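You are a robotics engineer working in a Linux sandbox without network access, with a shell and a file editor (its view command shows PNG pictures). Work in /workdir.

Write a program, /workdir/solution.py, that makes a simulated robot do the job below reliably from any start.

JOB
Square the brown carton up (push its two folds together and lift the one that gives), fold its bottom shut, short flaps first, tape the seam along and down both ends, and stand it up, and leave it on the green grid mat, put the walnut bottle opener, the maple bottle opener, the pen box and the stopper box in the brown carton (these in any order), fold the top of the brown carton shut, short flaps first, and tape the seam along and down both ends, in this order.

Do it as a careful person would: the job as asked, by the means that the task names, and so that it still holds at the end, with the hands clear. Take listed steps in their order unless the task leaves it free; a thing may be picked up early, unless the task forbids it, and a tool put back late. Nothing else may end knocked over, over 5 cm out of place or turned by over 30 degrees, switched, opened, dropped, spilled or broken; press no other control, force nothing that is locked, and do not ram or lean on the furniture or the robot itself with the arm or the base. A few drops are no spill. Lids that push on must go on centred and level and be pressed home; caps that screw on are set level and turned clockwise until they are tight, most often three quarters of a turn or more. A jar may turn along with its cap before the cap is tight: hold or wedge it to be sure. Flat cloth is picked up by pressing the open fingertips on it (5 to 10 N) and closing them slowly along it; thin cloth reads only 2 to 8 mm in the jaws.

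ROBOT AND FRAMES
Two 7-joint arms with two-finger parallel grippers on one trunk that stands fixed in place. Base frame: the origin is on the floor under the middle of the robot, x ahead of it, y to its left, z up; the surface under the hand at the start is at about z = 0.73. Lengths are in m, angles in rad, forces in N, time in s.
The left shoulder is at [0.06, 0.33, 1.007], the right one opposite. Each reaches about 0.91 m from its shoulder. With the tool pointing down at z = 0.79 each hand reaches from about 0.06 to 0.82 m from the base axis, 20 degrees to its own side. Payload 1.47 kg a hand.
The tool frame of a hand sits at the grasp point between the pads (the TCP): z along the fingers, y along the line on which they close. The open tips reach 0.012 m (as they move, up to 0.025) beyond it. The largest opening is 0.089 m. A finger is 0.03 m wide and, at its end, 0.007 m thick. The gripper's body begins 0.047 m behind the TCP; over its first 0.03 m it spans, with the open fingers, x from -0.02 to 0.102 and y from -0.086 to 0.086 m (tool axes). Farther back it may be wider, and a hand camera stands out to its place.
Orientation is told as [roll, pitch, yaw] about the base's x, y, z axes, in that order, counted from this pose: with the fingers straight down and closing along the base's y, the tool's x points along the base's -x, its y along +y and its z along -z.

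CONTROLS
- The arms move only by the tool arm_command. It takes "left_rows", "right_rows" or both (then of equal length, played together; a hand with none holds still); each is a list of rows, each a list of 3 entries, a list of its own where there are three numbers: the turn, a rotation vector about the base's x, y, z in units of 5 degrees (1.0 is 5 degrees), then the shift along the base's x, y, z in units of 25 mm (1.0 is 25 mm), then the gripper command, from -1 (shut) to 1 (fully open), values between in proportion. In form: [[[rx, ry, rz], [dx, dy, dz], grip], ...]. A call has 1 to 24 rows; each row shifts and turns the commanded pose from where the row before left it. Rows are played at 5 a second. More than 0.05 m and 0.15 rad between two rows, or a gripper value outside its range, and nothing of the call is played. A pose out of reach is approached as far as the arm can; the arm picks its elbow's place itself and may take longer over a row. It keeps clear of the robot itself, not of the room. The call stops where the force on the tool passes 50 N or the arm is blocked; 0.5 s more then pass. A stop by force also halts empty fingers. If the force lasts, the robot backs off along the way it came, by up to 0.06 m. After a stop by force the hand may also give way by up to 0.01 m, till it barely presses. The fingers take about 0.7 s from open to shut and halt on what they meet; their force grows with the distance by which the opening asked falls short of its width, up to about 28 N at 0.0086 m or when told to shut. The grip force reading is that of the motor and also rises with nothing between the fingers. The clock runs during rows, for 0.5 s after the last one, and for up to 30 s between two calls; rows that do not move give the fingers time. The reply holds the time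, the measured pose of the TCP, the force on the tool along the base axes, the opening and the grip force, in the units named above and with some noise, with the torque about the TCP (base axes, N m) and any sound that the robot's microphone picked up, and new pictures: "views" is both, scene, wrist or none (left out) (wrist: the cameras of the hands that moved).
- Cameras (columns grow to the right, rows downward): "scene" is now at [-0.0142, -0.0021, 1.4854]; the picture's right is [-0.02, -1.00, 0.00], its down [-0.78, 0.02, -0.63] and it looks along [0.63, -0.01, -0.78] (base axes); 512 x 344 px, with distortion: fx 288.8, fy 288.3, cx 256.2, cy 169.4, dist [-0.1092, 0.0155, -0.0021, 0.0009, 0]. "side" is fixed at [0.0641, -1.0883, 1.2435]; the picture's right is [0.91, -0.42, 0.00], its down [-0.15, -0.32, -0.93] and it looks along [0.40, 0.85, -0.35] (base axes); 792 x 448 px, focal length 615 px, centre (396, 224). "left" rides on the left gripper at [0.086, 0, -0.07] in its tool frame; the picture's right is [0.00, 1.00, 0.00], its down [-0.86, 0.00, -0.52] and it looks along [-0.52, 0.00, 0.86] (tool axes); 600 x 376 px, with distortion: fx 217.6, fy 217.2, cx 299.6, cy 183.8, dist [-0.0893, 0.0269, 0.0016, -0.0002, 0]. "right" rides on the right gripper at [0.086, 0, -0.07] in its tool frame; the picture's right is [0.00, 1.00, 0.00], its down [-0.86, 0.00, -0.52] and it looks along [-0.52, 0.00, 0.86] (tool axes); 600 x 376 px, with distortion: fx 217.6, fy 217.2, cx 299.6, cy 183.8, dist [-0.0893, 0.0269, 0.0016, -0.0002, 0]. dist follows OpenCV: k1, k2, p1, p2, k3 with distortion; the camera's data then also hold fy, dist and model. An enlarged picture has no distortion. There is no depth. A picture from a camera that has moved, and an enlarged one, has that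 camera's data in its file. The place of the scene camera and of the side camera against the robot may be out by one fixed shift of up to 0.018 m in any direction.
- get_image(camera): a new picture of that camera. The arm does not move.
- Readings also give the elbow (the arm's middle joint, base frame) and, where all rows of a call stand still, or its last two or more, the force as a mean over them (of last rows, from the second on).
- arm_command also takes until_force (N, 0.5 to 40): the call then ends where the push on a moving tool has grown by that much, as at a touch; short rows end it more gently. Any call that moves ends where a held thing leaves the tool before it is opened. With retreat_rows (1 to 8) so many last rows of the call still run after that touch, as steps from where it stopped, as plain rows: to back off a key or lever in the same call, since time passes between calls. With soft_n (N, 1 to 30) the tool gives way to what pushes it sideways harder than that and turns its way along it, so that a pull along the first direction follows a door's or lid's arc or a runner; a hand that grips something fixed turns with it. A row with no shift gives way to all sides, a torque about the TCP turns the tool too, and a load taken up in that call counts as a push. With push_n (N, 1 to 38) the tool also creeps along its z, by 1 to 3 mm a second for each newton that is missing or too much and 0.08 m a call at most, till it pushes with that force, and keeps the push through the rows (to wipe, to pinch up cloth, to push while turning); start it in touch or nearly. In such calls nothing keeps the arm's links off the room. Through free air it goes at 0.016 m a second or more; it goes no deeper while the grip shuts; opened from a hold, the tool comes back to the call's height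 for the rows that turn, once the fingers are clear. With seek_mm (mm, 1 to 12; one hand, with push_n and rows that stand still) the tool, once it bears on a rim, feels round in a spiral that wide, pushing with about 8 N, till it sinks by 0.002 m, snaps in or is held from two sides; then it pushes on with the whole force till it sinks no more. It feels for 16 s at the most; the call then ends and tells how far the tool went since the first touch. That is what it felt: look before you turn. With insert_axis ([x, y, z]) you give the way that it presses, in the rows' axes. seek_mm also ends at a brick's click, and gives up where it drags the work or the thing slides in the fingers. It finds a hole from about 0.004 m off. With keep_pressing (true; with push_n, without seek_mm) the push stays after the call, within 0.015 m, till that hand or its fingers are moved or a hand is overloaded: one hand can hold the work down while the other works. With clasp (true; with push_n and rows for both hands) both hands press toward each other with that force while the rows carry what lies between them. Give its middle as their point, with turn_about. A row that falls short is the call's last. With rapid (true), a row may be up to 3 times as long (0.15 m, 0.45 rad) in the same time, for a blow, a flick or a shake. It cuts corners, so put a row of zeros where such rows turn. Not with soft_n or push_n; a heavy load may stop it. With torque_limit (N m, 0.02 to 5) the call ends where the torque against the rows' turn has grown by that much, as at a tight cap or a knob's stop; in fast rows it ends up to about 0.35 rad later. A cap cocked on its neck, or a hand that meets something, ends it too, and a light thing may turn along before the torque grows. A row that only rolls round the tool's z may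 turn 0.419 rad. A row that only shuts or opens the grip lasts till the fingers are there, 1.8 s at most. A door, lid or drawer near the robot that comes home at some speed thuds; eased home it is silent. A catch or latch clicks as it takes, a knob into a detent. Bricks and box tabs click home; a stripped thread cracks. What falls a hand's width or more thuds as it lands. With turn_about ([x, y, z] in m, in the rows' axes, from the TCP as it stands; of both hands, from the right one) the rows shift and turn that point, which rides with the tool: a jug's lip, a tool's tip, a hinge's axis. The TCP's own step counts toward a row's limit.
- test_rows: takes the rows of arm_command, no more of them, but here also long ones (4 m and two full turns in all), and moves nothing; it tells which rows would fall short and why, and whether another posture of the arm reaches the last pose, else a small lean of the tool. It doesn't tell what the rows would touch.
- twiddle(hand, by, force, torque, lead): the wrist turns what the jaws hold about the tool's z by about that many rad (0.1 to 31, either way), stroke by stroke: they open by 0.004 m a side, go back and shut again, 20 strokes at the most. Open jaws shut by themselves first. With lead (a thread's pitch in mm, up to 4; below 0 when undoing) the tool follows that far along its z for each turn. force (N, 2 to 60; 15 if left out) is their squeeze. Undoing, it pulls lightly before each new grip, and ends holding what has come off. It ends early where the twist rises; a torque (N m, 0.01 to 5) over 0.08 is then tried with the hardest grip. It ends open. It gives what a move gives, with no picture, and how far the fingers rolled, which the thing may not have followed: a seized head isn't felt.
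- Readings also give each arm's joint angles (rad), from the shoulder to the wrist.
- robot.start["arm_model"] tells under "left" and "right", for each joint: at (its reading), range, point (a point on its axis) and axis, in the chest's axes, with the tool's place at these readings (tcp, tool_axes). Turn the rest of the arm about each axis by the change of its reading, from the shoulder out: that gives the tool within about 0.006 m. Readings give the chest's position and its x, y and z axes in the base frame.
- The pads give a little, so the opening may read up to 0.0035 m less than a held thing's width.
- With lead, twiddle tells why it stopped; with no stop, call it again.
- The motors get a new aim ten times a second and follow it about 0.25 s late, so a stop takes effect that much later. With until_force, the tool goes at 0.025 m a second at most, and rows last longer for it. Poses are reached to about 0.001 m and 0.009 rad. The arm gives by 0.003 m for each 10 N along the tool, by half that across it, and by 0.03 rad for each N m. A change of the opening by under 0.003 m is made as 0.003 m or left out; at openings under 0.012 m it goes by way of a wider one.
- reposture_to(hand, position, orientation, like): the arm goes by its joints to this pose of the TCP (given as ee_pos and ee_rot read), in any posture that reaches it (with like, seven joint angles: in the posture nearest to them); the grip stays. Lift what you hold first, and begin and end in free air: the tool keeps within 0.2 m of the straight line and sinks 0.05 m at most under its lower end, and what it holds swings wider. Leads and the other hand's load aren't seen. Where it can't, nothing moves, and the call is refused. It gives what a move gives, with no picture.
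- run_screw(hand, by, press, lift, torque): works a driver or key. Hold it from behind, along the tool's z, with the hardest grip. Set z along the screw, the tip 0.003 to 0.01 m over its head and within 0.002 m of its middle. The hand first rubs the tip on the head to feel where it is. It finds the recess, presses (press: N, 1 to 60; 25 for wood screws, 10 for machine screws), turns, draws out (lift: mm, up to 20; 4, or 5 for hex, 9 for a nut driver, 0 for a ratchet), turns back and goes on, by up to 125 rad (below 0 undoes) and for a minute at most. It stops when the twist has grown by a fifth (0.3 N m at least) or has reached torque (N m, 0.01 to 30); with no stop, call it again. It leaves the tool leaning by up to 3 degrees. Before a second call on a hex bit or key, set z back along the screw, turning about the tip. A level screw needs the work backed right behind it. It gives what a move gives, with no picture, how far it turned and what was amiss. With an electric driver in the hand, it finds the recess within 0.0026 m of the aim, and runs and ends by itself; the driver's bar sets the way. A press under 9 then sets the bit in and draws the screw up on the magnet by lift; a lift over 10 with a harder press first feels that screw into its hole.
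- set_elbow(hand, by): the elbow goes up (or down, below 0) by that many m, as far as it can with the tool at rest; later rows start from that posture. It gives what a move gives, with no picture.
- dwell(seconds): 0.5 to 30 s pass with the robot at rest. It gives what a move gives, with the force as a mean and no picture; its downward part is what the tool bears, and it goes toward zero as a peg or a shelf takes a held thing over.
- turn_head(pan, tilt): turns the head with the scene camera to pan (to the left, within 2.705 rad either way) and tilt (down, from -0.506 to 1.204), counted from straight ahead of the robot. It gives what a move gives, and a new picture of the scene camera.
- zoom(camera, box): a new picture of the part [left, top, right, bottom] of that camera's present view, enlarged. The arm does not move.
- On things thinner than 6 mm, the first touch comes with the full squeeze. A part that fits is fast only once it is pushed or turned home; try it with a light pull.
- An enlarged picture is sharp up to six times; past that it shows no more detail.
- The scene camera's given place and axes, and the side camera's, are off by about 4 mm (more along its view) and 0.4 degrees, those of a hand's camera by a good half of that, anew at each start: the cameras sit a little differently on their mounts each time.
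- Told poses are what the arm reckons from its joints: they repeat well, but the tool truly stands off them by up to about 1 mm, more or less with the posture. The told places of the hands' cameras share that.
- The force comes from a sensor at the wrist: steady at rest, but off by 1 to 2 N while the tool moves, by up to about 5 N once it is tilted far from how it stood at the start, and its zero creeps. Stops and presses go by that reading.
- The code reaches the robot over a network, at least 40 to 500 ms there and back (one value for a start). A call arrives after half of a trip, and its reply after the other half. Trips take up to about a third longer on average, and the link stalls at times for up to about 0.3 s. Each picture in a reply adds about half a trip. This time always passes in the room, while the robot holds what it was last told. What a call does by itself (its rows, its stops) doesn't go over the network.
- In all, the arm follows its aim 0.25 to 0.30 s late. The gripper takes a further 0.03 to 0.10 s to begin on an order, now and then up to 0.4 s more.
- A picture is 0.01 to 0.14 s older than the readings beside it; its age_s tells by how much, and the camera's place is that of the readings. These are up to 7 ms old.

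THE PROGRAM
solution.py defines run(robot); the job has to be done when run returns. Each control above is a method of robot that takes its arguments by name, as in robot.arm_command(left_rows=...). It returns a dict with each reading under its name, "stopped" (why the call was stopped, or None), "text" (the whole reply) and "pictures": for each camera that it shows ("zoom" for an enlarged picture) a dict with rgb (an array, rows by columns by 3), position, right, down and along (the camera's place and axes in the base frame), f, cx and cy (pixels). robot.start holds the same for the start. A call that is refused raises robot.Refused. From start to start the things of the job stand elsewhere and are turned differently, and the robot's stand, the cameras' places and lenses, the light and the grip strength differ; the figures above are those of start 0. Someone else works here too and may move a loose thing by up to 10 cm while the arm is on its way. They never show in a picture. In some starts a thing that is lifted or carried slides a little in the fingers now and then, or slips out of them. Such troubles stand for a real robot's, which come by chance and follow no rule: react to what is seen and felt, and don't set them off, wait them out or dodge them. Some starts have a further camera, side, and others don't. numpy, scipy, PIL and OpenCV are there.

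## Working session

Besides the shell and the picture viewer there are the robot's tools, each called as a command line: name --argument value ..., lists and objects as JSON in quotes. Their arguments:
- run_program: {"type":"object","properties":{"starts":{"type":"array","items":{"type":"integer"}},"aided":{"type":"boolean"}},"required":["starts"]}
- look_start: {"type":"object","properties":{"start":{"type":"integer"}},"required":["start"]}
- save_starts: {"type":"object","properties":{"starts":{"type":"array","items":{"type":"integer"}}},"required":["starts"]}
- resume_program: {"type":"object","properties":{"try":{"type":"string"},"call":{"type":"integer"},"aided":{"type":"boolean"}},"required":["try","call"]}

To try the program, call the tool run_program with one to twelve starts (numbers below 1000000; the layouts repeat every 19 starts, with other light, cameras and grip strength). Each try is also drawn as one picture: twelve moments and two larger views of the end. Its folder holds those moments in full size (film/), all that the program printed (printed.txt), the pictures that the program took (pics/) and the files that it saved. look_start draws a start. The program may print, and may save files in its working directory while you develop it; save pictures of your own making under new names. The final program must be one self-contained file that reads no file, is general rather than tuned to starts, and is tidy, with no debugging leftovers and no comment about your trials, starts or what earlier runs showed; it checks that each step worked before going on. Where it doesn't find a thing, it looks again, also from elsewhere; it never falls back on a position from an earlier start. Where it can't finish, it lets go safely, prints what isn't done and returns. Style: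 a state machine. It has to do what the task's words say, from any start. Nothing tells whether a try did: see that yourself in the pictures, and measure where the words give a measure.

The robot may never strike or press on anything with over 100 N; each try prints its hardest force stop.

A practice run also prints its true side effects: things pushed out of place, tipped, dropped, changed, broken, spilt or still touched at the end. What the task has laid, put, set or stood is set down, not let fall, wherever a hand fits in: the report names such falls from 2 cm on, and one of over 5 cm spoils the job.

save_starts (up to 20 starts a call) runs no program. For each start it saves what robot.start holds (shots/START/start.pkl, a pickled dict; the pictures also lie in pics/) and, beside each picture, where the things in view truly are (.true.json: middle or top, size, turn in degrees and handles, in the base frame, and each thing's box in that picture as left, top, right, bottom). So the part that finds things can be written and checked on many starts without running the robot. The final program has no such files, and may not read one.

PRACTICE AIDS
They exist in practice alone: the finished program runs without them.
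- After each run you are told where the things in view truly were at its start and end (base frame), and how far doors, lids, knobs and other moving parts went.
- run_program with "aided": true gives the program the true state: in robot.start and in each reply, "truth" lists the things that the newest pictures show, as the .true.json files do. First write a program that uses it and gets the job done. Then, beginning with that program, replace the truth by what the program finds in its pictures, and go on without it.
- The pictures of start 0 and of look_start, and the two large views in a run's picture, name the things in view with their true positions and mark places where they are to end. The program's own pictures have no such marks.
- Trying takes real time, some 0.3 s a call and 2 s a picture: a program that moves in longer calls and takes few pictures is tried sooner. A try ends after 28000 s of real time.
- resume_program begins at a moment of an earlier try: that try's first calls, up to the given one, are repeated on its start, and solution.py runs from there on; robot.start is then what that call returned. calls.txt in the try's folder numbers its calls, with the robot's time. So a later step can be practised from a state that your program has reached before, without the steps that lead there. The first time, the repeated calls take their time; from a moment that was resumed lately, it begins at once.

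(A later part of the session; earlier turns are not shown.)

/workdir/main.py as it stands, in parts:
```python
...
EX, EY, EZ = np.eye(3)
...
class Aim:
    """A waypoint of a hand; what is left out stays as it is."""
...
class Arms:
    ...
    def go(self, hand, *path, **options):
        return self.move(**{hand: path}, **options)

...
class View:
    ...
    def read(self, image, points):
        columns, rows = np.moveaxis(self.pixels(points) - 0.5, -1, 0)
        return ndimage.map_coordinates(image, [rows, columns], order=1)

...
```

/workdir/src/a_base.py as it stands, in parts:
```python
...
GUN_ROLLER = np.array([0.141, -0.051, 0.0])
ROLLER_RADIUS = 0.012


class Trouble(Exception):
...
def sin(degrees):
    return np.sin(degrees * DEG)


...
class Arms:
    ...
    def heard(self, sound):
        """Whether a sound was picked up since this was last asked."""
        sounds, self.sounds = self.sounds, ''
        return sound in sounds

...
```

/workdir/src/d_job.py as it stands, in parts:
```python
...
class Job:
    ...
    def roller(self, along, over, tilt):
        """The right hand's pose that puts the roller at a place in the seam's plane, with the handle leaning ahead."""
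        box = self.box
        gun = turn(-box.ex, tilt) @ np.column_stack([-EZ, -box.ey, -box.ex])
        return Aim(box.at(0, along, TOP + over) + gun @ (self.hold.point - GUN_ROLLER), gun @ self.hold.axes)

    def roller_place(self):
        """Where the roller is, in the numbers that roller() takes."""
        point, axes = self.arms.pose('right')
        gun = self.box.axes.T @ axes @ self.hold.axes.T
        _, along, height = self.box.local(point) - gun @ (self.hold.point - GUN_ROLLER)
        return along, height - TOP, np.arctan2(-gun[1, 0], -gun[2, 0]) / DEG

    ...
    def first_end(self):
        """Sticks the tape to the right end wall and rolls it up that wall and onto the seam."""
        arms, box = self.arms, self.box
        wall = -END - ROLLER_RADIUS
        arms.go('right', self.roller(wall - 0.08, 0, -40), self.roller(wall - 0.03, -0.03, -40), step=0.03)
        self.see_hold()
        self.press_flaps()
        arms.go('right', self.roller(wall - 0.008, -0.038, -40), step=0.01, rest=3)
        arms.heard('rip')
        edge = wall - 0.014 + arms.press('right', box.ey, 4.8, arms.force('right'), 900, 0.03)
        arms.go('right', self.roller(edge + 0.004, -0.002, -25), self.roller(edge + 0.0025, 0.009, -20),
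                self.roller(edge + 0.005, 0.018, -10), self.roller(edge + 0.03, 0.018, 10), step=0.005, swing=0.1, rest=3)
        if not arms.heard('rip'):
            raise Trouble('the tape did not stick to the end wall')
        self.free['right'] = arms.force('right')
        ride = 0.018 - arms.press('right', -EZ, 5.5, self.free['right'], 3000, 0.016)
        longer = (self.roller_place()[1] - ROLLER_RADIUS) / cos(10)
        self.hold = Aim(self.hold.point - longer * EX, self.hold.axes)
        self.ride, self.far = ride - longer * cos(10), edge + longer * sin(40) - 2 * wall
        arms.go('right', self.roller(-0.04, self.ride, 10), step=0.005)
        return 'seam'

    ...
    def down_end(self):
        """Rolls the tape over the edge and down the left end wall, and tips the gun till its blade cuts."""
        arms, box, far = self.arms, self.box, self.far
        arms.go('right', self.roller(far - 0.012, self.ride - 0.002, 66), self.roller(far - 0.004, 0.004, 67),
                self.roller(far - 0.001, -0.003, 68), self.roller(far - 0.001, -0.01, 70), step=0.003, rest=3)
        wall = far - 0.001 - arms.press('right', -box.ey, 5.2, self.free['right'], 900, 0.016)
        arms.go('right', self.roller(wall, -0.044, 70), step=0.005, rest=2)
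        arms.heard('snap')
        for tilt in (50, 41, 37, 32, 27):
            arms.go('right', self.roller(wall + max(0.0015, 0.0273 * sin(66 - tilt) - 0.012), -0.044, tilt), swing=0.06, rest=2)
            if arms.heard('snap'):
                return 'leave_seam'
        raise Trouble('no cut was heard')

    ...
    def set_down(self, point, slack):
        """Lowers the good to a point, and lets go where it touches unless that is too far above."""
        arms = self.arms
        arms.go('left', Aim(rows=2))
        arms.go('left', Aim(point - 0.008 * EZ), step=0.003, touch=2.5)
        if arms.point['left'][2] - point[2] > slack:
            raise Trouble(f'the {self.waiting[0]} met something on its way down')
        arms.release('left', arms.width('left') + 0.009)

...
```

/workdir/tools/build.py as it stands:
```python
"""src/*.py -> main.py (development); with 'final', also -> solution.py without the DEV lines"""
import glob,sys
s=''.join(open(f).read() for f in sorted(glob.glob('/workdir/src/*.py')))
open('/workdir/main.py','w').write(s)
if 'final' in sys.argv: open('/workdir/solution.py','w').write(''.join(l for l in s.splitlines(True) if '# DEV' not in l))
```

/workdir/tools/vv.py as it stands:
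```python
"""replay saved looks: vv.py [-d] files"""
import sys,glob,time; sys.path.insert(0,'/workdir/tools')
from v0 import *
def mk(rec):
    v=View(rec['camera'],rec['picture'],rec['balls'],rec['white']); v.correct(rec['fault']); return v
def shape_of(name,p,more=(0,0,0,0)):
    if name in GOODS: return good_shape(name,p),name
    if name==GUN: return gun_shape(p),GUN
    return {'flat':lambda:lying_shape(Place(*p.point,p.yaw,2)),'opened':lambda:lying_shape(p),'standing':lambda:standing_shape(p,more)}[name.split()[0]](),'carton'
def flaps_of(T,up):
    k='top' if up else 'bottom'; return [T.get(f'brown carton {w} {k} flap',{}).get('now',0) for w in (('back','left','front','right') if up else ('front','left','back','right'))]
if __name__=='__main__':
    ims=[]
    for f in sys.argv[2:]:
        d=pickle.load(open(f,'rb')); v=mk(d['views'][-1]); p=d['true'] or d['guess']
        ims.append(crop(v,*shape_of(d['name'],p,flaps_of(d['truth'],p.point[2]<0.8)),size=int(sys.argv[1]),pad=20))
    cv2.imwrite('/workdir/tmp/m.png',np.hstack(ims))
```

```bash
cd /workdir && cat dev.py && cat solution.py && cat tmp/wrapper.py && cat tools/lg && cat tmp/t1.py && ls runs | tail -20
```

```text
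"""development harness: logging, truth, state save/restore"""
import sys,os,pickle,json,time,traceback; sys.path.insert(0,'/workdir')
import numpy as np, main as M, lib
from main import *
np.set_printoptions(precision=4,suppress=True,linewidth=220)
CAMS=pickle.load(open('/workdir/shots/0/start.pkl','rb'))
LO,HI=np.array(CAMS['arm_model']['left']['range']).T
SHOWQ=False
class Spy:
    """wraps the robot: counts calls, keeps the truth, logs"""
    def __init__(s,robot,n0=0):
        s._r=robot; s.start=robot.start; s.Refused=robot.Refused; s.n=n0; s.truth={}; s.seen=set(); s.last=robot.start; s.note(robot.start); s.showq=SHOWQ; s.at={}; s.job=None; s.goods=False; s.prev=None; s.log=open('log.txt','w')
    def note(s,r):
        if r.get('truth'): s.seen={t['name'] for t in r['truth']}
        for t in r.get('truth') or []: s.truth[t['name']]=t
        if 'left_ee_pos' in r: s.last=r
    def moved(s):
        """loose things that changed place, and the place of held things in the hand"""
        o=''; job=s.job
        for n in(*GOODS,'red tape gun','green grid mat'):
            if n not in s.seen: continue
            t=s.truth[n]; p=np.array(t.get('centre',t.get('top'))); hand=None
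            for h,(name,_) in (job.arms.loads.items() if job else()):
                if name in n: hand=h
            if hand:
                R=Rotation.from_euler('xyz',s.last[hand+'_ee_rot']).as_matrix()@HAND_DOWN; p=R.T@(p-s.last[hand+'_ee_pos'])
            k=(hand,p,t['yaw']); old=s.at.get(n)
            if old is None or old[0]!=hand or np.linalg.norm(old[1]-p)>(0.003 if hand else 0.005) or (not hand and abs((old[2]-k[2]+90)%180-90)>4):
                s.at[n]=k
                if old: o+=f" [{n.split()[-2] if 'gun' in n else n[:3]} {'in' if hand else 'at'} {np.round(p*1000).astype(int).tolist()}{'' if hand else ' y%.0f t%s'%(t['yaw'],t.get('tilt'))}]"
        return o
    def rol(s):
        J=s.job; t=s.truth.get('red tape gun')
        if not(J and J.hold and 'right' in J.arms.loads and getattr(J,'now','') in('first_end','down_end')): return ''
        old=J.arms.reading; J.arms.reading=s.last; a=J.roller_place(); p,R=J.arms.pose('right'); J.arms.reading=old; o=f' rol {a[0]*1e3:.1f} {a[1]*1e3:.1f} {a[2]:.0f}'
        if 'red tape gun' in s.seen:
            c=np.array(t['centre']); z=-R[:,2]; e=c-np.array(t['handles'][0]); e=unit(e); z=unit(z-e*(z@e)); x=turn(z,-np.degrees(np.arctan2(0.0173,0.0933)))@e; y=np.cross(z,x)
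            q=J.box.local(c+0.1432*x-0.051*y); o+=f' true {q[1]*1e3:.1f} {(q[2]-TOP)*1e3:.1f} x{q[0]*1e3:.1f}'
        return o
    def ang(s):
        T=s.truth
        if 'brown carton' not in T: return ''
        a=' '.join(''.join(w[0] for w in n.split()[2:])[:2]+'%d'%t['now']+('' if n in s.seen else '?') for n,t in sorted(T.items()) if 'now' in t and t['now'] and not n.endswith(('back wall','right wall')) and abs(t['now'])>2.5)
        if s.goods and T['brown carton']['centre'][2]<0.79 and 'pen box' in T:
            c=T['brown carton']; B=Place(*c['centre'],c['yaw']+90)
            for n in GOODS:
                d=B.axes.T@(np.array(T[n]['centre'])-B.at(-0.077,0,-0.05))
                if abs(d[0])<0.08 and abs(d[1])<0.12 and n in s.seen: a+=f" {n[:3]}{np.round(d*1000).astype(int).tolist()}/{(T[n]['yaw']-B.yaw+45)%90-45:.0f}/{T[n].get('tilt')}"
        c=T['brown carton']; a+=' c%s y%s t%s'%(c['centre'],c['yaw'],c['tilt']); k=a.replace('?',''); same=k==getattr(s,'prev',None); s.prev=k; return '' if same else a
    def __getattr__(s,name):
        f=getattr(s._r,name)
        def call(**k):
            s.n+=1
            try: r=f(**k)
            except s.Refused as e:
                print(s.n,name,'REFUSED',e,file=s.log,flush=True); raise
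            s.note(r)
            if name in('arm_command','reposture_to','set_elbow'):
                fr=sys._getframe(1)
                while fr.f_back and not isinstance(fr.f_locals.get('self'),M.Job) and fr.f_code.co_filename.endswith('main.py'): fr=fr.f_back
                o=f"{s.n} {fr.f_code.co_name}:{fr.f_lineno} t{r['clock']:.0f}"
                for h in HANDS:
                    if not(h+'_rows' in k or k.get('hand')==h):
                        if np.linalg.norm(r[h+'_ft_force'])>3: o+=f" {h[0]}{np.linalg.norm(r[h+'_ft_force']):.0f}N"
                    else:
                        q=np.array(r[h+'_joint angles']); m=np.minimum(q-LO,HI-q)
                        o+=f" {h[0].upper()}{np.round(r[h+'_ee_pos'],3).tolist()} F{np.round(r[h+'_ft_force'],1).tolist()} w{r[h+'_gripper_width']*1000:.0f}".replace(', ',' ')
                        if m.min()<0.25: o+=f' !J{m.argmin()+1}={q[m.argmin()]:.2f}'
                        if (name=='reposture_to' and k.get('hand')==h) or (s.showq and h+'_rows' in k): o+=(' q'+str(np.round(q,1).tolist())+' e'+str(np.round(r[h+'_elbow'],2).tolist())).replace(', ',' ')
                ex=[l[:260] if 'reach' in l else l[:90] for l in r['text'].split('\n') if l and not l.startswith(('clock','left_','right_','chest','head','left joints','right joints'))]
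                print(o+s.rol(),s.ang()+s.moved(),*ex,file=s.log,flush=True)
            return r
        return call
def tplace(t,flip=False):
    yaw=t['yaw']+(90 if t['size'][1]>t['size'][0] else 0)
    return Place(*t['centre'],yaw)
def true_place(T,name):
    try:
        if name in GOODS: return tplace(T[name])
        if name==GUN: return Place(*T['red tape gun']['centre'],T['red tape gun']['yaw'])
        t=T['brown carton']; sh=T['brown carton left wall']['now']
        if name!='standing carton': return Place(*t['centre'][:2],TABLE,t['yaw']+90,sh)
        l,r=(np.array(T[f'brown carton {h} wall']['centre']) for h in HANDS)
        if (l-r)[1]<0: l,r=r,l
        d=l-r; return Place(*(l+r)/2,np.degrees(np.arctan2(d[1],d[0]))-90,sh)
    except KeyError: return None
RealEyes=M.Eyes
class TruthEyes(RealEyes):
    """the real eyes, with every look saved and compared with the truth"""
    def view(s,camera,picture):
        v=RealEyes.view(s,camera,picture); v.rec=dict(camera=camera,picture=picture,balls=s.arms.balls(camera),white=v.white,fault=s.faults[camera]); s.recs=getattr(s,'recs',[])+[v.rec]; return v
    def peek(s,name,hands,shape=None):
        s.recs=[]
        for h in hands: s.glance(h)
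        if shape is not None: s.zoom(np.vstack(shape)*(1,1,0)+(0,0,s.arms.point['right'][2]-0.05),0.08)
        pickle.dump(dict(name=name,views=s.recs,truth=s.robot.truth,box=s.robot.job.box,pose={h:s.arms.pose(h) for h in HANDS},reading={k:v for k,v in s.arms.reading.items() if k!='pictures'}),open(f'p{s.robot.n:03d}_{name}.pkl','wb')); s.recs=[]
    def gun_in_hand(s):
        s.recs=[]; n=None
        try: n=RealEyes.gun_in_hand(s); return n
        finally:
            t=s.robot.truth.get('red tape gun'); p,R=s.arms.pose('right'); o=''
            if t: c=R.T@(np.array(t['centre'])-p); e=R.T@(np.array(t['handles'][0])-p)-c; o=f"true {np.round(c*1000,1)} {np.degrees(np.arctan2(e[2],e[0])):.1f}"
            print('   hold',None if n is None else np.round(n*[1e3,1e3,1e3,1,1],1),o,file=s.robot.log,flush=True)
            pickle.dump(dict(views=s.recs,truth=s.robot.truth,pose={h:s.arms.pose(h) for h in HANDS}),open(f'p{s.robot.n:03d}_gun.pkl','wb')); s.recs=[]
    def tape_shares(s,box,hand):
        s.recs=[]; r=RealEyes.tape_shares(s,box,hand); print('   tape',hand,np.round(r,2),file=s.robot.log,flush=True)
        pickle.dump(dict(views=s.recs,truth=s.robot.truth,box=box),open(f'p{s.robot.n:03d}_tape.pkl','wb')); s.recs=[]; return r
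    def calibrate(s,views):
        m=RealEyes.calibrate(s,views); t=s.robot.truth.get('green grid mat'); pickle.dump(dict(views=s.recs,truth=s.robot.truth),open('v_cal.pkl','wb')); s.recs=[]
        print('   cal',np.round((m.point-t['top'])[:2]*1000,1) if t else m.point,round(m.yaw,2),{c[0]:np.round(f*1000,1).tolist() for c,f in s.faults.items()},file=s.robot.log); return m
    def seek(s,name,views,guess,*a,**k):
        r=None; s.recs=[]
        try: r=RealEyes.seek(s,name,views,guess,*a,**k); return r
        finally:
            t=true_place(s.robot.truth,name); pickle.dump(dict(name=name,views=s.recs,guess=guess,true=t,truth=s.robot.truth,got=r),open(f'v{s.robot.n:03d}_{name.split()[0]}.pkl','wb'))
            o='none' if r is None else f"q{r.score:.2f} {np.round(r.form).astype(int).tolist()} "+(f"at {np.round(r.place.point[:2],3)} {r.place.yaw:.0f}" if t is None else f"err {np.round((r.place.point-t.point)[:2]*1000,1)} {(r.place.yaw-t.yaw+90)%180-90:.1f} sh{t.shear:.0f}")
            print('   see',name,s.recs[-1]['camera'] if s.recs else '',len(s.recs),o,file=s.robot.log,flush=True); s.recs=[]
def snap(job,name,pt=None,rad=0.2,cam='side'):
    pt=job.box.point+0.04*EZ if pt is None else pt
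    c=CAMS['pictures'][cam]; u=lib.proj(c,pt); d=(pt-c['position'])@c['along']; k=c['f']*rad/d; H,W=c['rgb'].shape[:2]
    try: lib.save(job.robot.zoom(camera=cam,box=[int(b) for b in(max(0,u[0]-k*W/H),max(0,u[1]-k),min(W,u[0]+k*W/H),min(H,u[1]+k))])['pictures']['zoom'],name)
    except job.robot.Refused: pass
SKIP=('robot','arms','eyes')
def drive(robot,resume=None,state='survey',until='stop',truth=True,snaps=True,after=None,force=None,patch=None):
    mem=pickle.load(open(resume,'rb')) if resume else None
    spy=Spy(robot,mem['n'] if mem else 0)
    M.Eyes=TruthEyes
    if mem: spy.start=dict(mem['start'],**{k:v for k,v in robot.start.items() if k!='pictures'}); spy.start.update({k:v for k,v in mem['reading'].items() if k not in robot.start})
    job=spy.job=M.Job(spy)
    if mem:
        job.__dict__.update(mem['job']); job.arms.point,job.arms.axes,job.arms.opening,job.arms.loads=mem['arms']; state=mem['state']; spy.truth={**mem['truth'],**spy.truth}
        job.eyes.__dict__.update(mem.get('eyes',{})); state=force or state; job.__dict__.update(patch or {})
    t0=time.time(); said=[]; M.print=lambda *a:(said.append(a),print('!!',*a),print('!!',*a,file=spy.log))
    try:
        while True:
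            pickle.dump(dict(n=spy.n,state=state,job={k:v for k,v in job.__dict__.items() if k not in SKIP},arms=(job.arms.point,job.arms.axes,job.arms.opening,job.arms.loads),truth=spy.truth,
                eyes={k:v for k,v in job.eyes.__dict__.items() if k not in('robot','r','arms','recs')},
                reading={k:v for k,v in job.arms.reading.items() if k!='pictures'},start={k:v for k,v in spy.start.items() if k!='pictures'}),open(f'm{spy.n:03d}_{state}.pkl','wb'))
            if state in(until,'stop'): break
            print(f'{spy.n}:{state}',end=' '); print('==',state,file=spy.log)
            old=job.now=state; nf=len(said); state=job.step(state)
            if (snaps or len(said)>nf and state!='stop') and job.box is not None: snap(job,f's{spy.n:03d}_{old}')
        if after: after(job)
    except Trouble as e:
        print('TROUBLE',e); print('TROUBLE',e,file=spy.log); snap(job,'s999',job.mat.point+0.15*EZ,0.3)
    except Exception: traceback.print_exc(file=sys.stdout)
    spy.log.close(); print('real',round(time.time()-t0))
    return job
import sys; sys.path.insert(0,'/workdir')
from dev import *
def run(robot): drive(robot,resume='/workdir/runs/057_start45/m300_first_end.pkl',until='turn_over',snaps=False)
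import sys; sys.path.insert(0,'/workdir')
from dev import *
def run(robot): drive(robot,snaps=False)
#!/bin/bash
# print log of the last (or given) run, optionally from a pattern on
d=${D:-$(ls -d /workdir/runs/* | tail -1)}
if [ -n "$1" ]; then sed -n "/== $1/,\$p" $d/log.txt | cut -c1-${W:-220}; else cut -c1-${W:-220} $d/log.txt; fi
import sys,glob,pickle; sys.path.insert(0,'/workdir/tools')
from vv import *
np.set_printoptions(precision=2)
for f in sys.argv[1:]:
    d=pickle.load(open(f,'rb')); box=d['box']
    for rec in d['views']:
        v=mk(rec); side=SIDE[rec['camera']]; top,end=HALF_HIGH+BOARD/2,HALF_LONG+BOARD/2
        for nm,line in (('top',[box.at(0,side*a,top) for a in np.linspace(0,0.1,11)]),('wall',[box.at(0,side*end,top-a) for a in np.linspace(0.01,0.06,11)])):
            across=np.array(line)[:,None]+np.outer([-0.045,-0.008,0.008,0.045],box.ex)
            b=v.read(cv2.GaussianBlur(v.tint.sum(2),(0,0),1),across); print(f[5:],rec['camera'][0],nm,b[:,1:3].min(1)-b[:,[0,3]].mean(1))
052_start33
052_start35
053_start25
053_start32
054_start29
054_start32
055_start29
055_start32
056_start29
056_start32
056_start40
056_start41
056_start42
056_start43
057_start45
057_start50
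057_start52
057_start54
057_start56
057_start59
```

```bash
cd /workdir && python3 - <<'E'
import re
p='src/d_job.py'; s=open(p).read()
s=s.replace("arms.go('right', self.roller(wall - 0.008, -0.038, -40), step=0.01, rest=3)","arms.go('right', self.roller(wall - 0.008, -0.044, -40), step=0.01, rest=3)")
open(p,'w').write(s)
E
python3 tools/build.py && python3 tools/dry.py 2>&1 | tail -20; cat solution.py; grep -n "first_end" runs/057_start45/calls.txt | head; sed -n 298,303p runs/057_start45/calls.txt | cut -c1-200
```

```text
0 [ 0.55 -0.15] 37 [] 
1 [ 0.55 -0.15] 37 [] 
2 [ 0.596 -0.192] 40 ['drag', 'fetch sto'] square:1034 lreach -0.003; square:1039 lreach 0.006; square:1067 lreach -0.008; upend:1096 lreach 0.003; upend:1098 lreach 0.005; last_end:1301 lreach 0.006; leave_seam:1327 lreach 0.007; picksto:1474 lreach 0.005; picksto:1475 lreach 0.005; picksto:1479 lreach 0.005; stowsto:1533 lreach 0.006; stowsto:1494 lreach 0.006; stowsto:1495 lreach 0.006; stowsto:1498 lreach 0.007; stowsto:1539 lreach 0.006
3 [ 0.55 -0.15] 40 ['drag'] 
4 [ 0.55 -0.1 ] 39 [] 
5 [ 0.55 -0.15] 37 [] 
6 [ 0.55 -0.15] 40 ['fetch sto'] 
7 [ 0.596 -0.15 ] 38 ['drag'] 
8 [ 0.55 -0.15] 38 [] 
9 [ 0.55  -0.179] 38 ['drag'] 
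10 [ 0.528 -0.1  ] 40 ['drag'] 
11 [ 0.55 -0.1 ] 40 [] picksto:1467 lreach 0.005
12 [ 0.55 -0.17] 41 ['fetch sto'] 
13 [ 0.55 -0.15] 39 ['fetch sto'] 
14 [ 0.55 -0.15] 38 ['drag'] 
15 [ 0.55 -0.15] 39 ['fetch sto'] 
16 [ 0.55 -0.15] 41 ['drag', 'fetch sto'] pickpen:1467 lreach 0.006
17 [ 0.55  -0.165] 37 [] 
18 [ 0.596 -0.15 ] 39 ['fetch pen'] 
import sys; sys.path.insert(0,'/workdir')
from dev import *
def run(robot): drive(robot,resume='/workdir/runs/057_start45/m300_first_end.pkl',until='turn_over',snaps=False)
298 679.9 s arm_command
299 683.8 s reposture_to
300 683.9 s get_image
301 687.1 s arm_command
302 687.2 s get_image
303 688.5 s arm_command
```

resume_program --try "057_start45" --call 300 --aided true

```text
start 45: the program ran to its end; ended at 809 s after 57 calls; force stops 0; side effects: none; picture: runs/058_start45/film.png
truly, at the start (base frame, m): brown carton middle [0.656, -0.108, 0.732], turned -74.0 degrees; green grid mat top [0.638, -0.11, 0.73], turned -90.0 degrees; walnut bottle opener middle [0.553, 0.14, 0.741], turned -100.0 degrees; brown carton inside top [0.616, -0.119, 0.808], turned -74.0 degrees; maple bottle opener middle [0.493, 0.262, 0.741], turned -4.0 degrees; pen box middle [0.696, 0.325, 0.743], turned -122.0 degrees; stopper box middle [0.732, 0.174, 0.749], turned -133.0 degrees; brown carton back bottom flap middle [0.615, -0.276, 0.741], turned to 0.0 degrees (shut 90.0, open 0.0); brown carton back wall middle [0.698, -0.251, 0.741], turned to 178.0 degrees (shut 90.0, open 0.0); brown carton right bottom flap middle [0.629, -0.308, 0.734], turned to -0.0 degrees (shut 90.0, open 0.0); brown carton front bottom flap middle [0.573, -0.132, 0.732], turned to 0.0 degrees (shut 90.0, open 0.0);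 brown carton left bottom flap middle [0.567, -0.097, 0.738], turned to 0.0 degrees (shut 90.0, open 0.0); brown carton back top flap middle [0.781, -0.227, 0.741], turned to 0.0 degrees (shut 90.0, open 0.0); brown carton left wall middle [0.646, -0.074, 0.738], turned to 2.0 degrees (shut 90.0, open 0.0); brown carton right top flap middle [0.787, -0.262, 0.734], turned to -0.0 degrees (shut 90.0, open 0.0); red tape gun middle [0.651, -0.436, 0.759], turned -17.0 degrees
truly, at the end (base frame, m): brown carton middle [0.662, -0.131, 0.78], turned -77.0 degrees; green grid mat top [0.638, -0.11, 0.73], turned -90.0 degrees; walnut bottle opener middle [0.583, -0.185, 0.77], turned -159.0 degrees; brown carton inside top [0.587, -0.149, 0.738], turned -77.0 degrees; maple bottle opener middle [0.58, -0.192, 0.748], turned 19.0 degrees; pen box middle [0.578, -0.172, 0.793], turned -159.0 degrees; stopper box middle [0.604, -0.097, 0.756], turned -69.0 degrees
truly, parts that move: brown carton back bottom flap turns from 90 (shut) to 0 (open) degrees: 0 at the start, -14.5 to 90.3 on the way, 90 at the end; brown carton back wall turns from 90 (shut) to 0 (open) degrees: 178 at the start, 45.8 to 178 on the way, 90.3 at the end; brown carton right bottom flap turns from 90 (shut) to 0 (open) degrees: -0 at the start, -0.6 to 91.7 on the way, 89.7 at the end; brown carton front bottom flap turns from 90 (shut) to 0 (open) degrees: 0 at the start, 0 to 90.3 on the way, 90 at the end; brown carton left bottom flap turns from 90 (shut) to 0 (open) degrees: 0 at the start, -0.5 to 90.8 on the way, 89.7 at the end; brown carton back top flap turns from 90 (shut) to 0 (open) degrees: 0 at the start, -2.2 to 90.3 on the way, 90.2 at the end; brown carton left wall turns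 from 90 (shut) to 0 (open) degrees: 2 at the start, 2 to 134.2 on the way, 89.7 at the end; brown carton right top flap turns from 90 (shut) to 0 (open) degrees: -0 at the start, -0 to 91 on the way, 89.9 at the end
300:first_end 318:seam 324:last_end 329:down_end 333:leave_seam 338:put_gun 346:check_tape 355:finish !! The job is done.
real 114
```

```bash
cd /workdir && W=260 tools/lg | sed -n 1,45p; python3 tmp/t1.py runs/058_start45/p*_tape.pkl
```

```text
== first_end
301 first_end:1266 t686 l12N R[0.657 -0.451 0.933] F[-0.1 0.3 -4.0] w22 !J6=-1.54 rol -155.0 -28.7 -40 true -155.4 -29.3 x0.3 bb90 bt90 fb90 ft90 lb89 lt90 lw89 rb89? rt90? c[0.661, -0.13, 0.78] y-76.0 t90
   hold [-61.2 -17.2   0.7   0.3   0.2] true [-58.5  17.6   3.2] -0.1
303 press_flaps:1202 t688 L[0.57 -0.073 0.856] F[-2.3 3.6 15.4] w40 r4N rol -155.3 -28.6 -40 true -155.4 -29.3 x0.5 
304 first_end:1269 t690 l16N R[0.652 -0.43 0.919] F[0.1 0.0 -3.8] w22 !J6=-1.57 rol -133.3 -43.0 -40 true -133.4 -42.6 x0.5 
305 first_end:1271 t691 l16N R[0.65 -0.426 0.919] F[-0.3 -0.2 -4.1] w22 !J6=-1.57 rol -129.0 -42.5 -40 true -129.7 -43.3 x0.4 
306 first_end:1271 t692 l16N R[0.649 -0.422 0.919] F[0.0 -0.1 -3.9] w22 !J6=-1.57 rol -125.1 -42.7 -40 true -125.6 -43.3 x0.4 
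307 first_end:1271 t693 l16N R[0.649 -0.419 0.919] F[0.6 -2.5 -4.2] w22 !J6=-1.57 rol -123.3 -44.5 -40 true -124.5 -44.7 x1.9 
308 first_end:1271 t694 l16N R[0.648 -0.418 0.919] F[1.1 -4.2 -3.5] w22 !J6=-1.57 rol -123.2 -45.4 -39 true -124.0 -45.9 x0.8  heard: rip
309 first_end:1272 t700 l15N R[0.636 -0.363 1.019] F[0.2 -0.3 -4.3] w22 rol -122.2 10.3 -19 true -122.4 9.9 x-0.4 bb90 bt90 fb90 ft90 lb89 lt90 lw89 rb89? rt90? c[0.662, -0.13, 0.78] y-76.0 t90 heard: rip
310 first_end:1272 t705 l15N R[0.61 -0.259 1.049] F[-0.4 -0.4 -4.1] w22 rol -99.1 15.7 6 true -99.9 15.6 x-2.1 
311 first_end:1272 t707 l16N R[0.606 -0.241 1.052] F[-0.1 0.0 -3.9] w22 rol -95.0 17.6 10 true -95.9 17.5 x-0.8 
312 first_end:1277 t709 l16N R[0.606 -0.241 1.051] F[0.1 -0.2 -3.9] w22 rol -95.0 16.4 10 true -96.5 16.4 x1.5 
313 first_end:1277 t710 l16N R[0.606 -0.241 1.049] F[-0.1 0.0 -3.8] w22 rol -95.0 14.8 10 true -95.9 14.5 x-0.9 
314 first_end:1277 t711 l16N R[0.606 -0.24 1.047] F[-0.1 -0.1 -3.8] w22 rol -94.9 12.6 10 true -96.1 12.5 x0.1 
315 first_end:1277 t712 l15N R[0.606 -0.24 1.045] F[0.0 -0.2 -3.8] w22 rol -94.9 11.0 10 true -93.5 10.8 x2.1 bb90 bt90 fb90 ft90 lb89 lt90 lw89 rb89? rt90? c[0.662, -0.13, 0.78] y-77.0 t90
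316 first_end:1277 t714 l16N R[0.606 -0.24 1.044] F[-0.1 -0.2 -1.9] w22 rol -94.6 10.2 10 true -93.0 9.8 x-0.1  heard: rip
317 first_end:1277 t715 l15N R[0.606 -0.24 1.044] F[-0.3 -0.2 2.9] w22 rol -94.5 10.1 10 true -93.0 9.8 x-0.2 
318 first_end:1281 t718 l15N R[0.593 -0.189 1.044] F[0.2 -0.9 4.2] w22 rol -42.5 11.8 10 true -42.9 9.4 x1.0  heard: rip, rip
== seam
319 seam:1288 t720 L[0.57 -0.071 0.867] F[0.0 0.8 -0.4] w38  stopped in row 5 (left hand): the held thing left the tool; the commanded pose is now the 
320 seam:1288 t720 L[0.569 -0.072 0.87] F[0.6 0.8 -0.4] w38 
321 seam:1289 t724 L[0.55 0.33 1.2] F[-0.4 0.8 0.1] w45 
322 seam:1291 t728 R[0.567 -0.078 1.032] F[-0.6 -0.6 3.1] w22 bb90 bt90 fb90? ft90 lb89 lt89 lw89 rb89? rt89 c[0.662, -0.13, 0.78] y-77.0 t90 heard: rip, rip, rip
323 seam:1291 t732 R[0.543 0.023 1.001] F[-0.3 -0.5 0.4] w22  heard: rip, rip
324 seam:1291 t736 R[0.522 0.114 0.953] F[-0.5 0.5 1.7] w22  heard: rip, rip
== last_end
325 last_end:1301 t741 L[0.594 -0.151 0.861] F[-0.3 0.8 0.2] w45 
326 last_end:1302 t742 L[0.594 -0.152 0.858] F[-0.1 0.6 0.4] w45 
327 last_end:1302 t744 L[0.594 -0.152 0.856] F[-0.8 1.9 4.0] w45 
328 last_end:1302 t745 L[0.594 -0.152 0.856] F[-2.5 3.5 8.7] w46 
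329 last_end:1302 t746 L[0.594 -0.153 0.856] F[-3.0 3.6 12.4] w46 
== down_end
330 down_end:1308 t751 l13N R[0.514 0.143 0.92] F[-0.5 1.5 -3.5] w22 rol 125.9 -13.7 69 true 123.9 -15.5 x0.1 
331 down_end:1310 t752 l12N R[0.514 0.141 0.92] F[-1.3 4.3 -3.9] w22 rol 125.1 -14.0 69 true 123.0 -16.7 x-0.4 bb90 bt90 fb90 ft90 lb89? lt89 lw89? rb89? rt89 c[0.662, -0.131, 0.78] y-77.0 t90 heard: rip
332 down_end:1311 t755 l12N R[0.514 0.141 0.886] F[-1.1 3.6 -3.7] w22 rol 125.0 -48.0 69 true 123.0 -50.7 x-0.4  heard: rip
333 down_end:1314 t757 l12N R[0.525 0.098 0.939] F[-0.5 1.5 -3.9] w22 rol 124.3 -46.5 49 true 124.4 -50.0 x-0.5  heard: snap, rip
== leave_seam
334 leave_seam:1325 t759 l12N R[0.513 0.148 0.988] F[0.1 -0.5 -4.0] w22 
335 leave_seam:1327 t760 L[0.595 -0.152 0.876] F[-0.4 0.7 0.0] w45 r4N 
336 leave_seam:1328 t765 L[0.501 0.329 1.2] F[0.1 0.9 0.4] w45 r4N 
337 leave_seam:1330 t771 R[0.675 -0.557 1.062] F[-0.2 -0.7 -4.1] w22  heard: snap
338 leave_seam:1330 t772 R[0.677 -0.592 1.091] F[-0.5 -0.1 -4.0] w22 
== put_gun
339 put_gun:1336 t777 R[0.589 -0.436 0.982] F[0.1 0.3 -3.9] w22 !J7=3.04 q[0.6 0.3 -0.9 1.7 0.3 1.2 3.0] e[0.19 -0.3 1.27] 
058_start45/p351_tape.pkl l top [0.76 0.78 0.77 0.75 0.78 0.78 0.8  0.78 0.77 0.8  0.83]
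058_start45/p351_tape.pkl l wall [0.84 0.83 0.8  0.78 0.81 0.81 0.8  0.82 0.82 0.85 0.87]
058_start45/p354_tape.pkl r top [0.42 0.44 0.47 0.48 0.51 0.52 0.54 0.56 0.56 0.56 0.55]
058_start45/p354_tape.pkl r wall [0.56 0.58 0.57 0.59 0.63 0.63 0.67 0.69 0.71 0.73 0.79]
```

View /workdir/runs/058_start45/film.png

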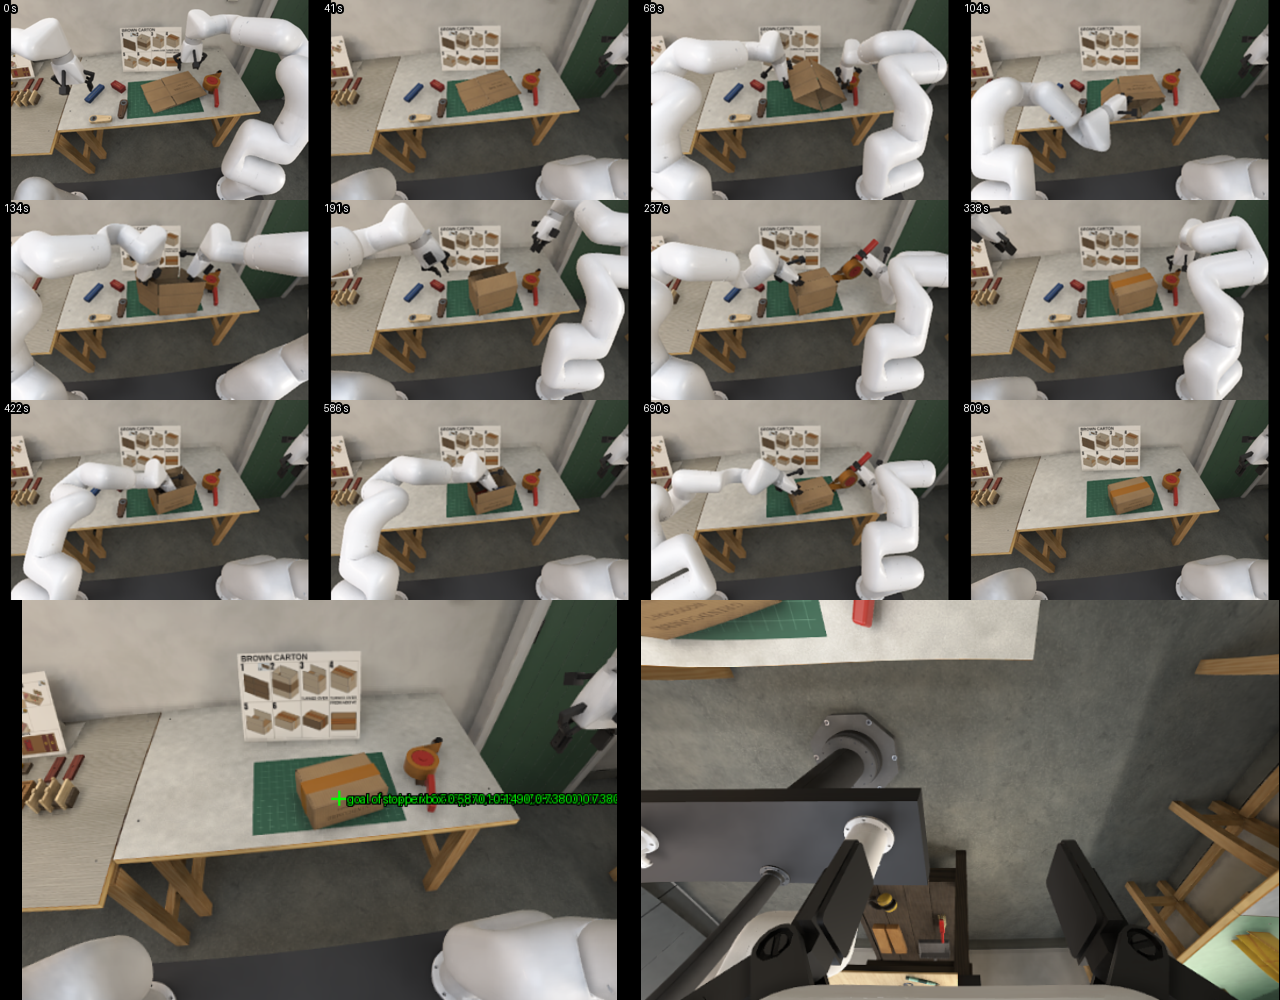

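```bash
cd /workdir && for d in runs/057_start*; do echo $d; grep -E "^(==|[0-9]+ (first_end|down_end|leave_seam|seam|put_gun)).*" $d/log.txt | grep -E "snap|== (first_end|leave_seam)" | sed -E 's/^([0-9]+ [a-z_]+:[0-9]+).*heard/\1 heard/' | tr '\n' ';'; echo; done; ls runs/058_start45
```

```text
runs/057_start45
== first_end;133 down_end:1314 heard: snap;== leave_seam;== first_end;333 down_end:1314 heard: snap, rip;== leave_seam;337 leave_seam:1330 heard: snap;
runs/057_start50
== first_end;127 down_end:1314 heard: snap;== leave_seam;== first_end;325 down_end:1314 heard: snap, rip, snap, rip;== leave_seam;330 leave_seam:1330 heard: snap;
runs/057_start52
== first_end;133 down_end:1314 heard: snap;== leave_seam;== first_end;327 down_end:1314 heard: snap;== leave_seam;== leave_seam;
runs/057_start54
== first_end;133 down_end:1314 heard: snap;== leave_seam;== first_end;335 down_end:1314 heard: snap;== leave_seam;
runs/057_start56
== first_end;128 down_end:1314 heard: snap;== leave_seam;== first_end;321 down_end:1311 heard: rip, snap, rip;323 down_end:1314 heard: snap;== leave_seam;
runs/057_start59
== first_end;137 down_end:1314 heard: snap;== leave_seam;== first_end;329 down_end:1314 heard: snap, rip;== leave_seam;333 leave_seam:1330 heard: snap;
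calls.txt
film
film.png
log.txt
m300_first_end.pkl
m318_seam.pkl
m324_last_end.pkl
m329_down_end.pkl
m333_leave_seam.pkl
m338_put_gun.pkl
m346_check_tape.pkl
m355_finish.pkl
m357_stop.pkl
p302_gun.pkl
p351_tape.pkl
p354_tape.pkl
pics
printed.txt
solution.py
v345_tape.pkl
v347_standing.pkl
```

```bash
cd /workdir && python3 - <<'E'
p='src/d_job.py'; s=open(p).read()
old=s[s.index("        arms.go('right', self.roller(wall, -0.044, 70), step=0.005, rest=2)"):s.index("            if arms.heard('snap'):\n")]
new='''        sag = -0.01 - self.roller_place()[1]
        arms.go('right', self.roller(wall, sag - TAIL, 70), step=0.005, rest=2)
        arms.heard('snap')
        for tilt in (50, 41, 37, 32, 27):
            arms.go('right', self.roller(wall + max(0.0015, 0.0273 * sin(66 - tilt) - 0.012), sag - TAIL, tilt), swing=0.06, rest=2)
'''
s=s.replace(old,new)
s=s.replace("self.roller(wall - 0.008, -0.044, -40)","self.roller(wall - 0.008, -TAIL, -40)")
open(p,'w').write(s)
p='src/a_base.py'; s=open(p).read()
s=s.replace("ROLLER_RADIUS = 0.012\n","ROLLER_RADIUS = 0.012\nTAIL = 0.043\n")
open(p,'w').write(s)
E
python3 tools/build.py; sed -n '/def down_end/,/no cut/p' main.py
```

```text
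    def down_end(self):
        """Rolls the tape over the edge and down the left end wall, and tips the gun till its blade cuts."""
        arms, box, far = self.arms, self.box, self.far
        arms.go('right', self.roller(far - 0.012, self.ride - 0.002, 66), self.roller(far - 0.004, 0.004, 67),
                self.roller(far - 0.001, -0.003, 68), self.roller(far - 0.001, -0.01, 70), step=0.003, rest=3)
        wall = far - 0.001 - arms.press('right', -box.ey, 5.2, self.free['right'], 900, 0.016)
        sag = -0.01 - self.roller_place()[1]
        arms.go('right', self.roller(wall, sag - TAIL, 70), step=0.005, rest=2)
        arms.heard('snap')
        for tilt in (50, 41, 37, 32, 27):
            arms.go('right', self.roller(wall + max(0.0015, 0.0273 * sin(66 - tilt) - 0.012), sag - TAIL, tilt), swing=0.06, rest=2)
            if arms.heard('snap'):
                return 'leave_seam'
        raise Trouble('no cut was heard')
```

resume_program --try "057_start45" --call 300 --aided true

```text
start 45: the program ran to its end; ended at 814 s after 62 calls; force stops 0; side effects: none; picture: runs/059_start45/film.png
truly, at the start (base frame, m): brown carton middle [0.656, -0.108, 0.732], turned -74.0 degrees; green grid mat top [0.638, -0.11, 0.73], turned -90.0 degrees; walnut bottle opener middle [0.553, 0.14, 0.741], turned -100.0 degrees; brown carton inside top [0.616, -0.119, 0.808], turned -74.0 degrees; maple bottle opener middle [0.493, 0.262, 0.741], turned -4.0 degrees; pen box middle [0.696, 0.325, 0.743], turned -122.0 degrees; stopper box middle [0.732, 0.174, 0.749], turned -133.0 degrees; brown carton back bottom flap middle [0.615, -0.276, 0.741], turned to 0.0 degrees (shut 90.0, open 0.0); brown carton back wall middle [0.698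, -0.251, 0.741], turned to 178.0 degrees (shut 90.0, open 0.0); brown carton right bottom flap middle [0.629, -0.308, 0.734], turned to -0.0 degrees (shut 90.0, open 0.0); brown carton front bottom flap middle [0.573, -0.132, 0.732], turned to 0.0 degrees (shut 90.0, open 0.0); brown carton left bottom flap middle [0.567, -0.097, 0.738], turned to 0.0 degrees (shut 90.0, open 0.0); brown carton back top flap middle [0.781, -0.227, 0.741], turned to 0.0 degrees (shut 90.0, open 0.0); brown carton left wall middle [0.646, -0.074, 0.738], turned to 2.0 degrees (shut 90.0, open 0.0); brown carton right top flap middle [0.787, -0.262, 0.734], turned to -0.0 degrees (shut 90.0, open 0.0); red tape gun middle [0.651, -0.436, 0.759], turned -17.0 degrees
truly, at the end (base frame, m): brown carton middle [0.662, -0.132, 0.78], turned -76.0 degrees
truly, parts that move: brown carton back bottom flap turns from 90 (shut) to 0 (open) degrees: 0 at the start, 0 to 90 on the way, 90 at the end; brown carton back wall turns from 90 (shut) to 0 (open) degrees: 178 at the start, 90.2 to 178 on the way, 90.3 at the end; brown carton right bottom flap turns from 90 (shut) to 0 (open) degrees: -0 at the start, -0 to -0 on the way, -0 at the end; brown carton front bottom flap turns from 90 (shut) to 0 (open) degrees: 0 at the start, 0 to 0 on the way, 0 at the end; brown carton left bottom flap turns from 90 (shut) to 0 (open) degrees: 0 at the start, 0 to 0 on the way, 0 at the end; brown carton back top flap turns from 90 (shut) to 0 (open) degrees: 0 at the start, 0 to 90.3 on the way, 90.2 at the end; brown carton left wall turns from 90 (shut) to 0 (open) degrees: 2 at the start, 2 to 89.8 on the way, 89.7 at the end; brown carton right top flap turns from 90 (shut) to 0 (open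) degrees: -0 at the start, -0 to 90 on the way, 89.9 at the end
300:first_end 318:seam 326:last_end 331:down_end 337:leave_seam 343:put_gun 351:check_tape 360:finish !! The job is done.
real 115
```

```bash
cd /workdir && W=260 tools/lg | grep -E "==|heard|down_end|first_end:12(69|71)"| cut -c1-170; python3 tmp/t1.py runs/059_start45/p*_tape.pkl
```

```text
== first_end
308 first_end:1272 t695 l16N R[0.648 -0.419 0.92] F[0.7 -3.7 -3.5] w22 !J6=-1.57 rol -123.4 -43.7 -39 true -123.5 -44.1 x-0.1  heard: rip
309 first_end:1273 t700 l15N R[0.635 -0.363 1.02] F[-0.1 -0.1 -4.1] w22 rol -121.9 11.1 -19 true -122.7 10.7 x0.9 bb90? bt90 fb90? ft90 lb89? lt90 lw89 rb89? rt90 c[0.662
317 first_end:1278 t715 l15N R[0.606 -0.241 1.044] F[0.2 0.0 0.6] w22 rol -95.1 9.9 10 true -95.9 9.5 x1.4  heard: rip
318 first_end:1282 t718 l15N R[0.593 -0.187 1.044] F[0.3 -0.6 3.7] w22 rol -40.4 12.2 10 true -40.4 9.5 x-1.2  heard: rip
== seam
322 seam:1292 t728 R[0.568 -0.078 1.032] F[-0.4 -0.8 3.4] w22  heard: rip, rip, rip
324 seam:1292 t734 R[0.543 0.023 1.001] F[-0.5 -0.5 0.7] w22  heard: rip, rip
325 seam:1292 t738 R[0.522 0.114 0.954] F[-0.4 0.1 -0.4] w22  heard: rip, rip
== last_end
== down_end
332 down_end:1309 t754 l13N R[0.514 0.143 0.919] F[-0.4 0.9 -3.9] w22 rol 125.8 -13.9 69 true 123.9 -15.5 x0.1 bb90? bt90 fb90? ft90 lb89? lt89 lw89 rb89? rt89 c[0.662, -
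333 down_end:1311 t755 l12N R[0.514 0.14 0.919] F[-1.1 3.4 -4.0] w22 rol 124.5 -15.2 69 true 123.2 -17.9 x-0.2 bb90? bt90 fb90? ft90 lb89? lt89 lw89 rb89? rt89 c[0.662, -
334 down_end:1311 t756 l12N R[0.514 0.14 0.919] F[-1.4 4.7 -3.2] w22 rol 124.5 -15.7 68 true 122.0 -17.7 x-0.7 
335 down_end:1313 t759 l12N R[0.514 0.14 0.892] F[-1.5 5.1 -3.7] w22 rol 124.1 -43.0 68 true 123.2 -46.1 x-0.4  heard: rip
336 down_end:1316 t761 l12N R[0.526 0.096 0.946] F[-0.6 2.6 -3.7] w22 rol 123.7 -41.0 49 true 122.2 -43.0 x-0.2 
337 down_end:1316 t763 l12N R[0.532 0.071 0.964] F[-0.4 2.5 -4.4] w22 rol 124.5 -40.3 40 true 124.7 -43.0 x0.5  heard: snap
== leave_seam
== put_gun
== check_tape
== finish
059_start45/p356_tape.pkl l top [0.72 0.73 0.76 0.78 0.77 0.79 0.79 0.77 0.81 0.76 0.8 ]
059_start45/p356_tape.pkl l wall [0.76 0.76 0.74 0.74 0.74 0.78 0.8  0.79 0.78 0.81 0.8 ]
059_start45/p359_tape.pkl r top [0.41 0.44 0.46 0.49 0.5  0.53 0.54 0.55 0.55 0.55 0.56]
059_start45/p359_tape.pkl r wall [0.51 0.49 0.51 0.55 0.56 0.6  0.61 0.65 0.68 0.72 0.82]
```

```bash
cd /workdir && python3 - <<'E'
p='src/d_job.py'; s=open(p).read()
old='''        arms.go('left', Aim(rows=2))
        arms.go('left', Aim(point - 0.008 * EZ), step=0.003, touch=2.5)
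        if arms.point['left'][2] - point[2] > slack:
'''
new='''        for touch in (2.5, 4):
            arms.go('left', Aim(rows=2))
            arms.go('left', Aim(point - 0.008 * EZ), step=0.003, touch=touch)
            if arms.point['left'][2] - point[2] < 0.008:
                break
        if arms.point['left'][2] - point[2] > slack:
'''
assert old in s
s=s.replace(old,new)
open(p,'w').write(s)
E
python3 tools/build.py final && python3 tools/dry.py 1 3 2>&1 | tail -3; grep -c DEV solution.py; python3 -m pyflakes solution.py 2>&1 | head; wc solution.py
```

```text
1 [ 0.55 -0.15] 37 [] 
3 [ 0.55 -0.15] 40 ['drag'] 
0
python3.13: No module named pyflakes
 1561  9469 80044 solution.py
```

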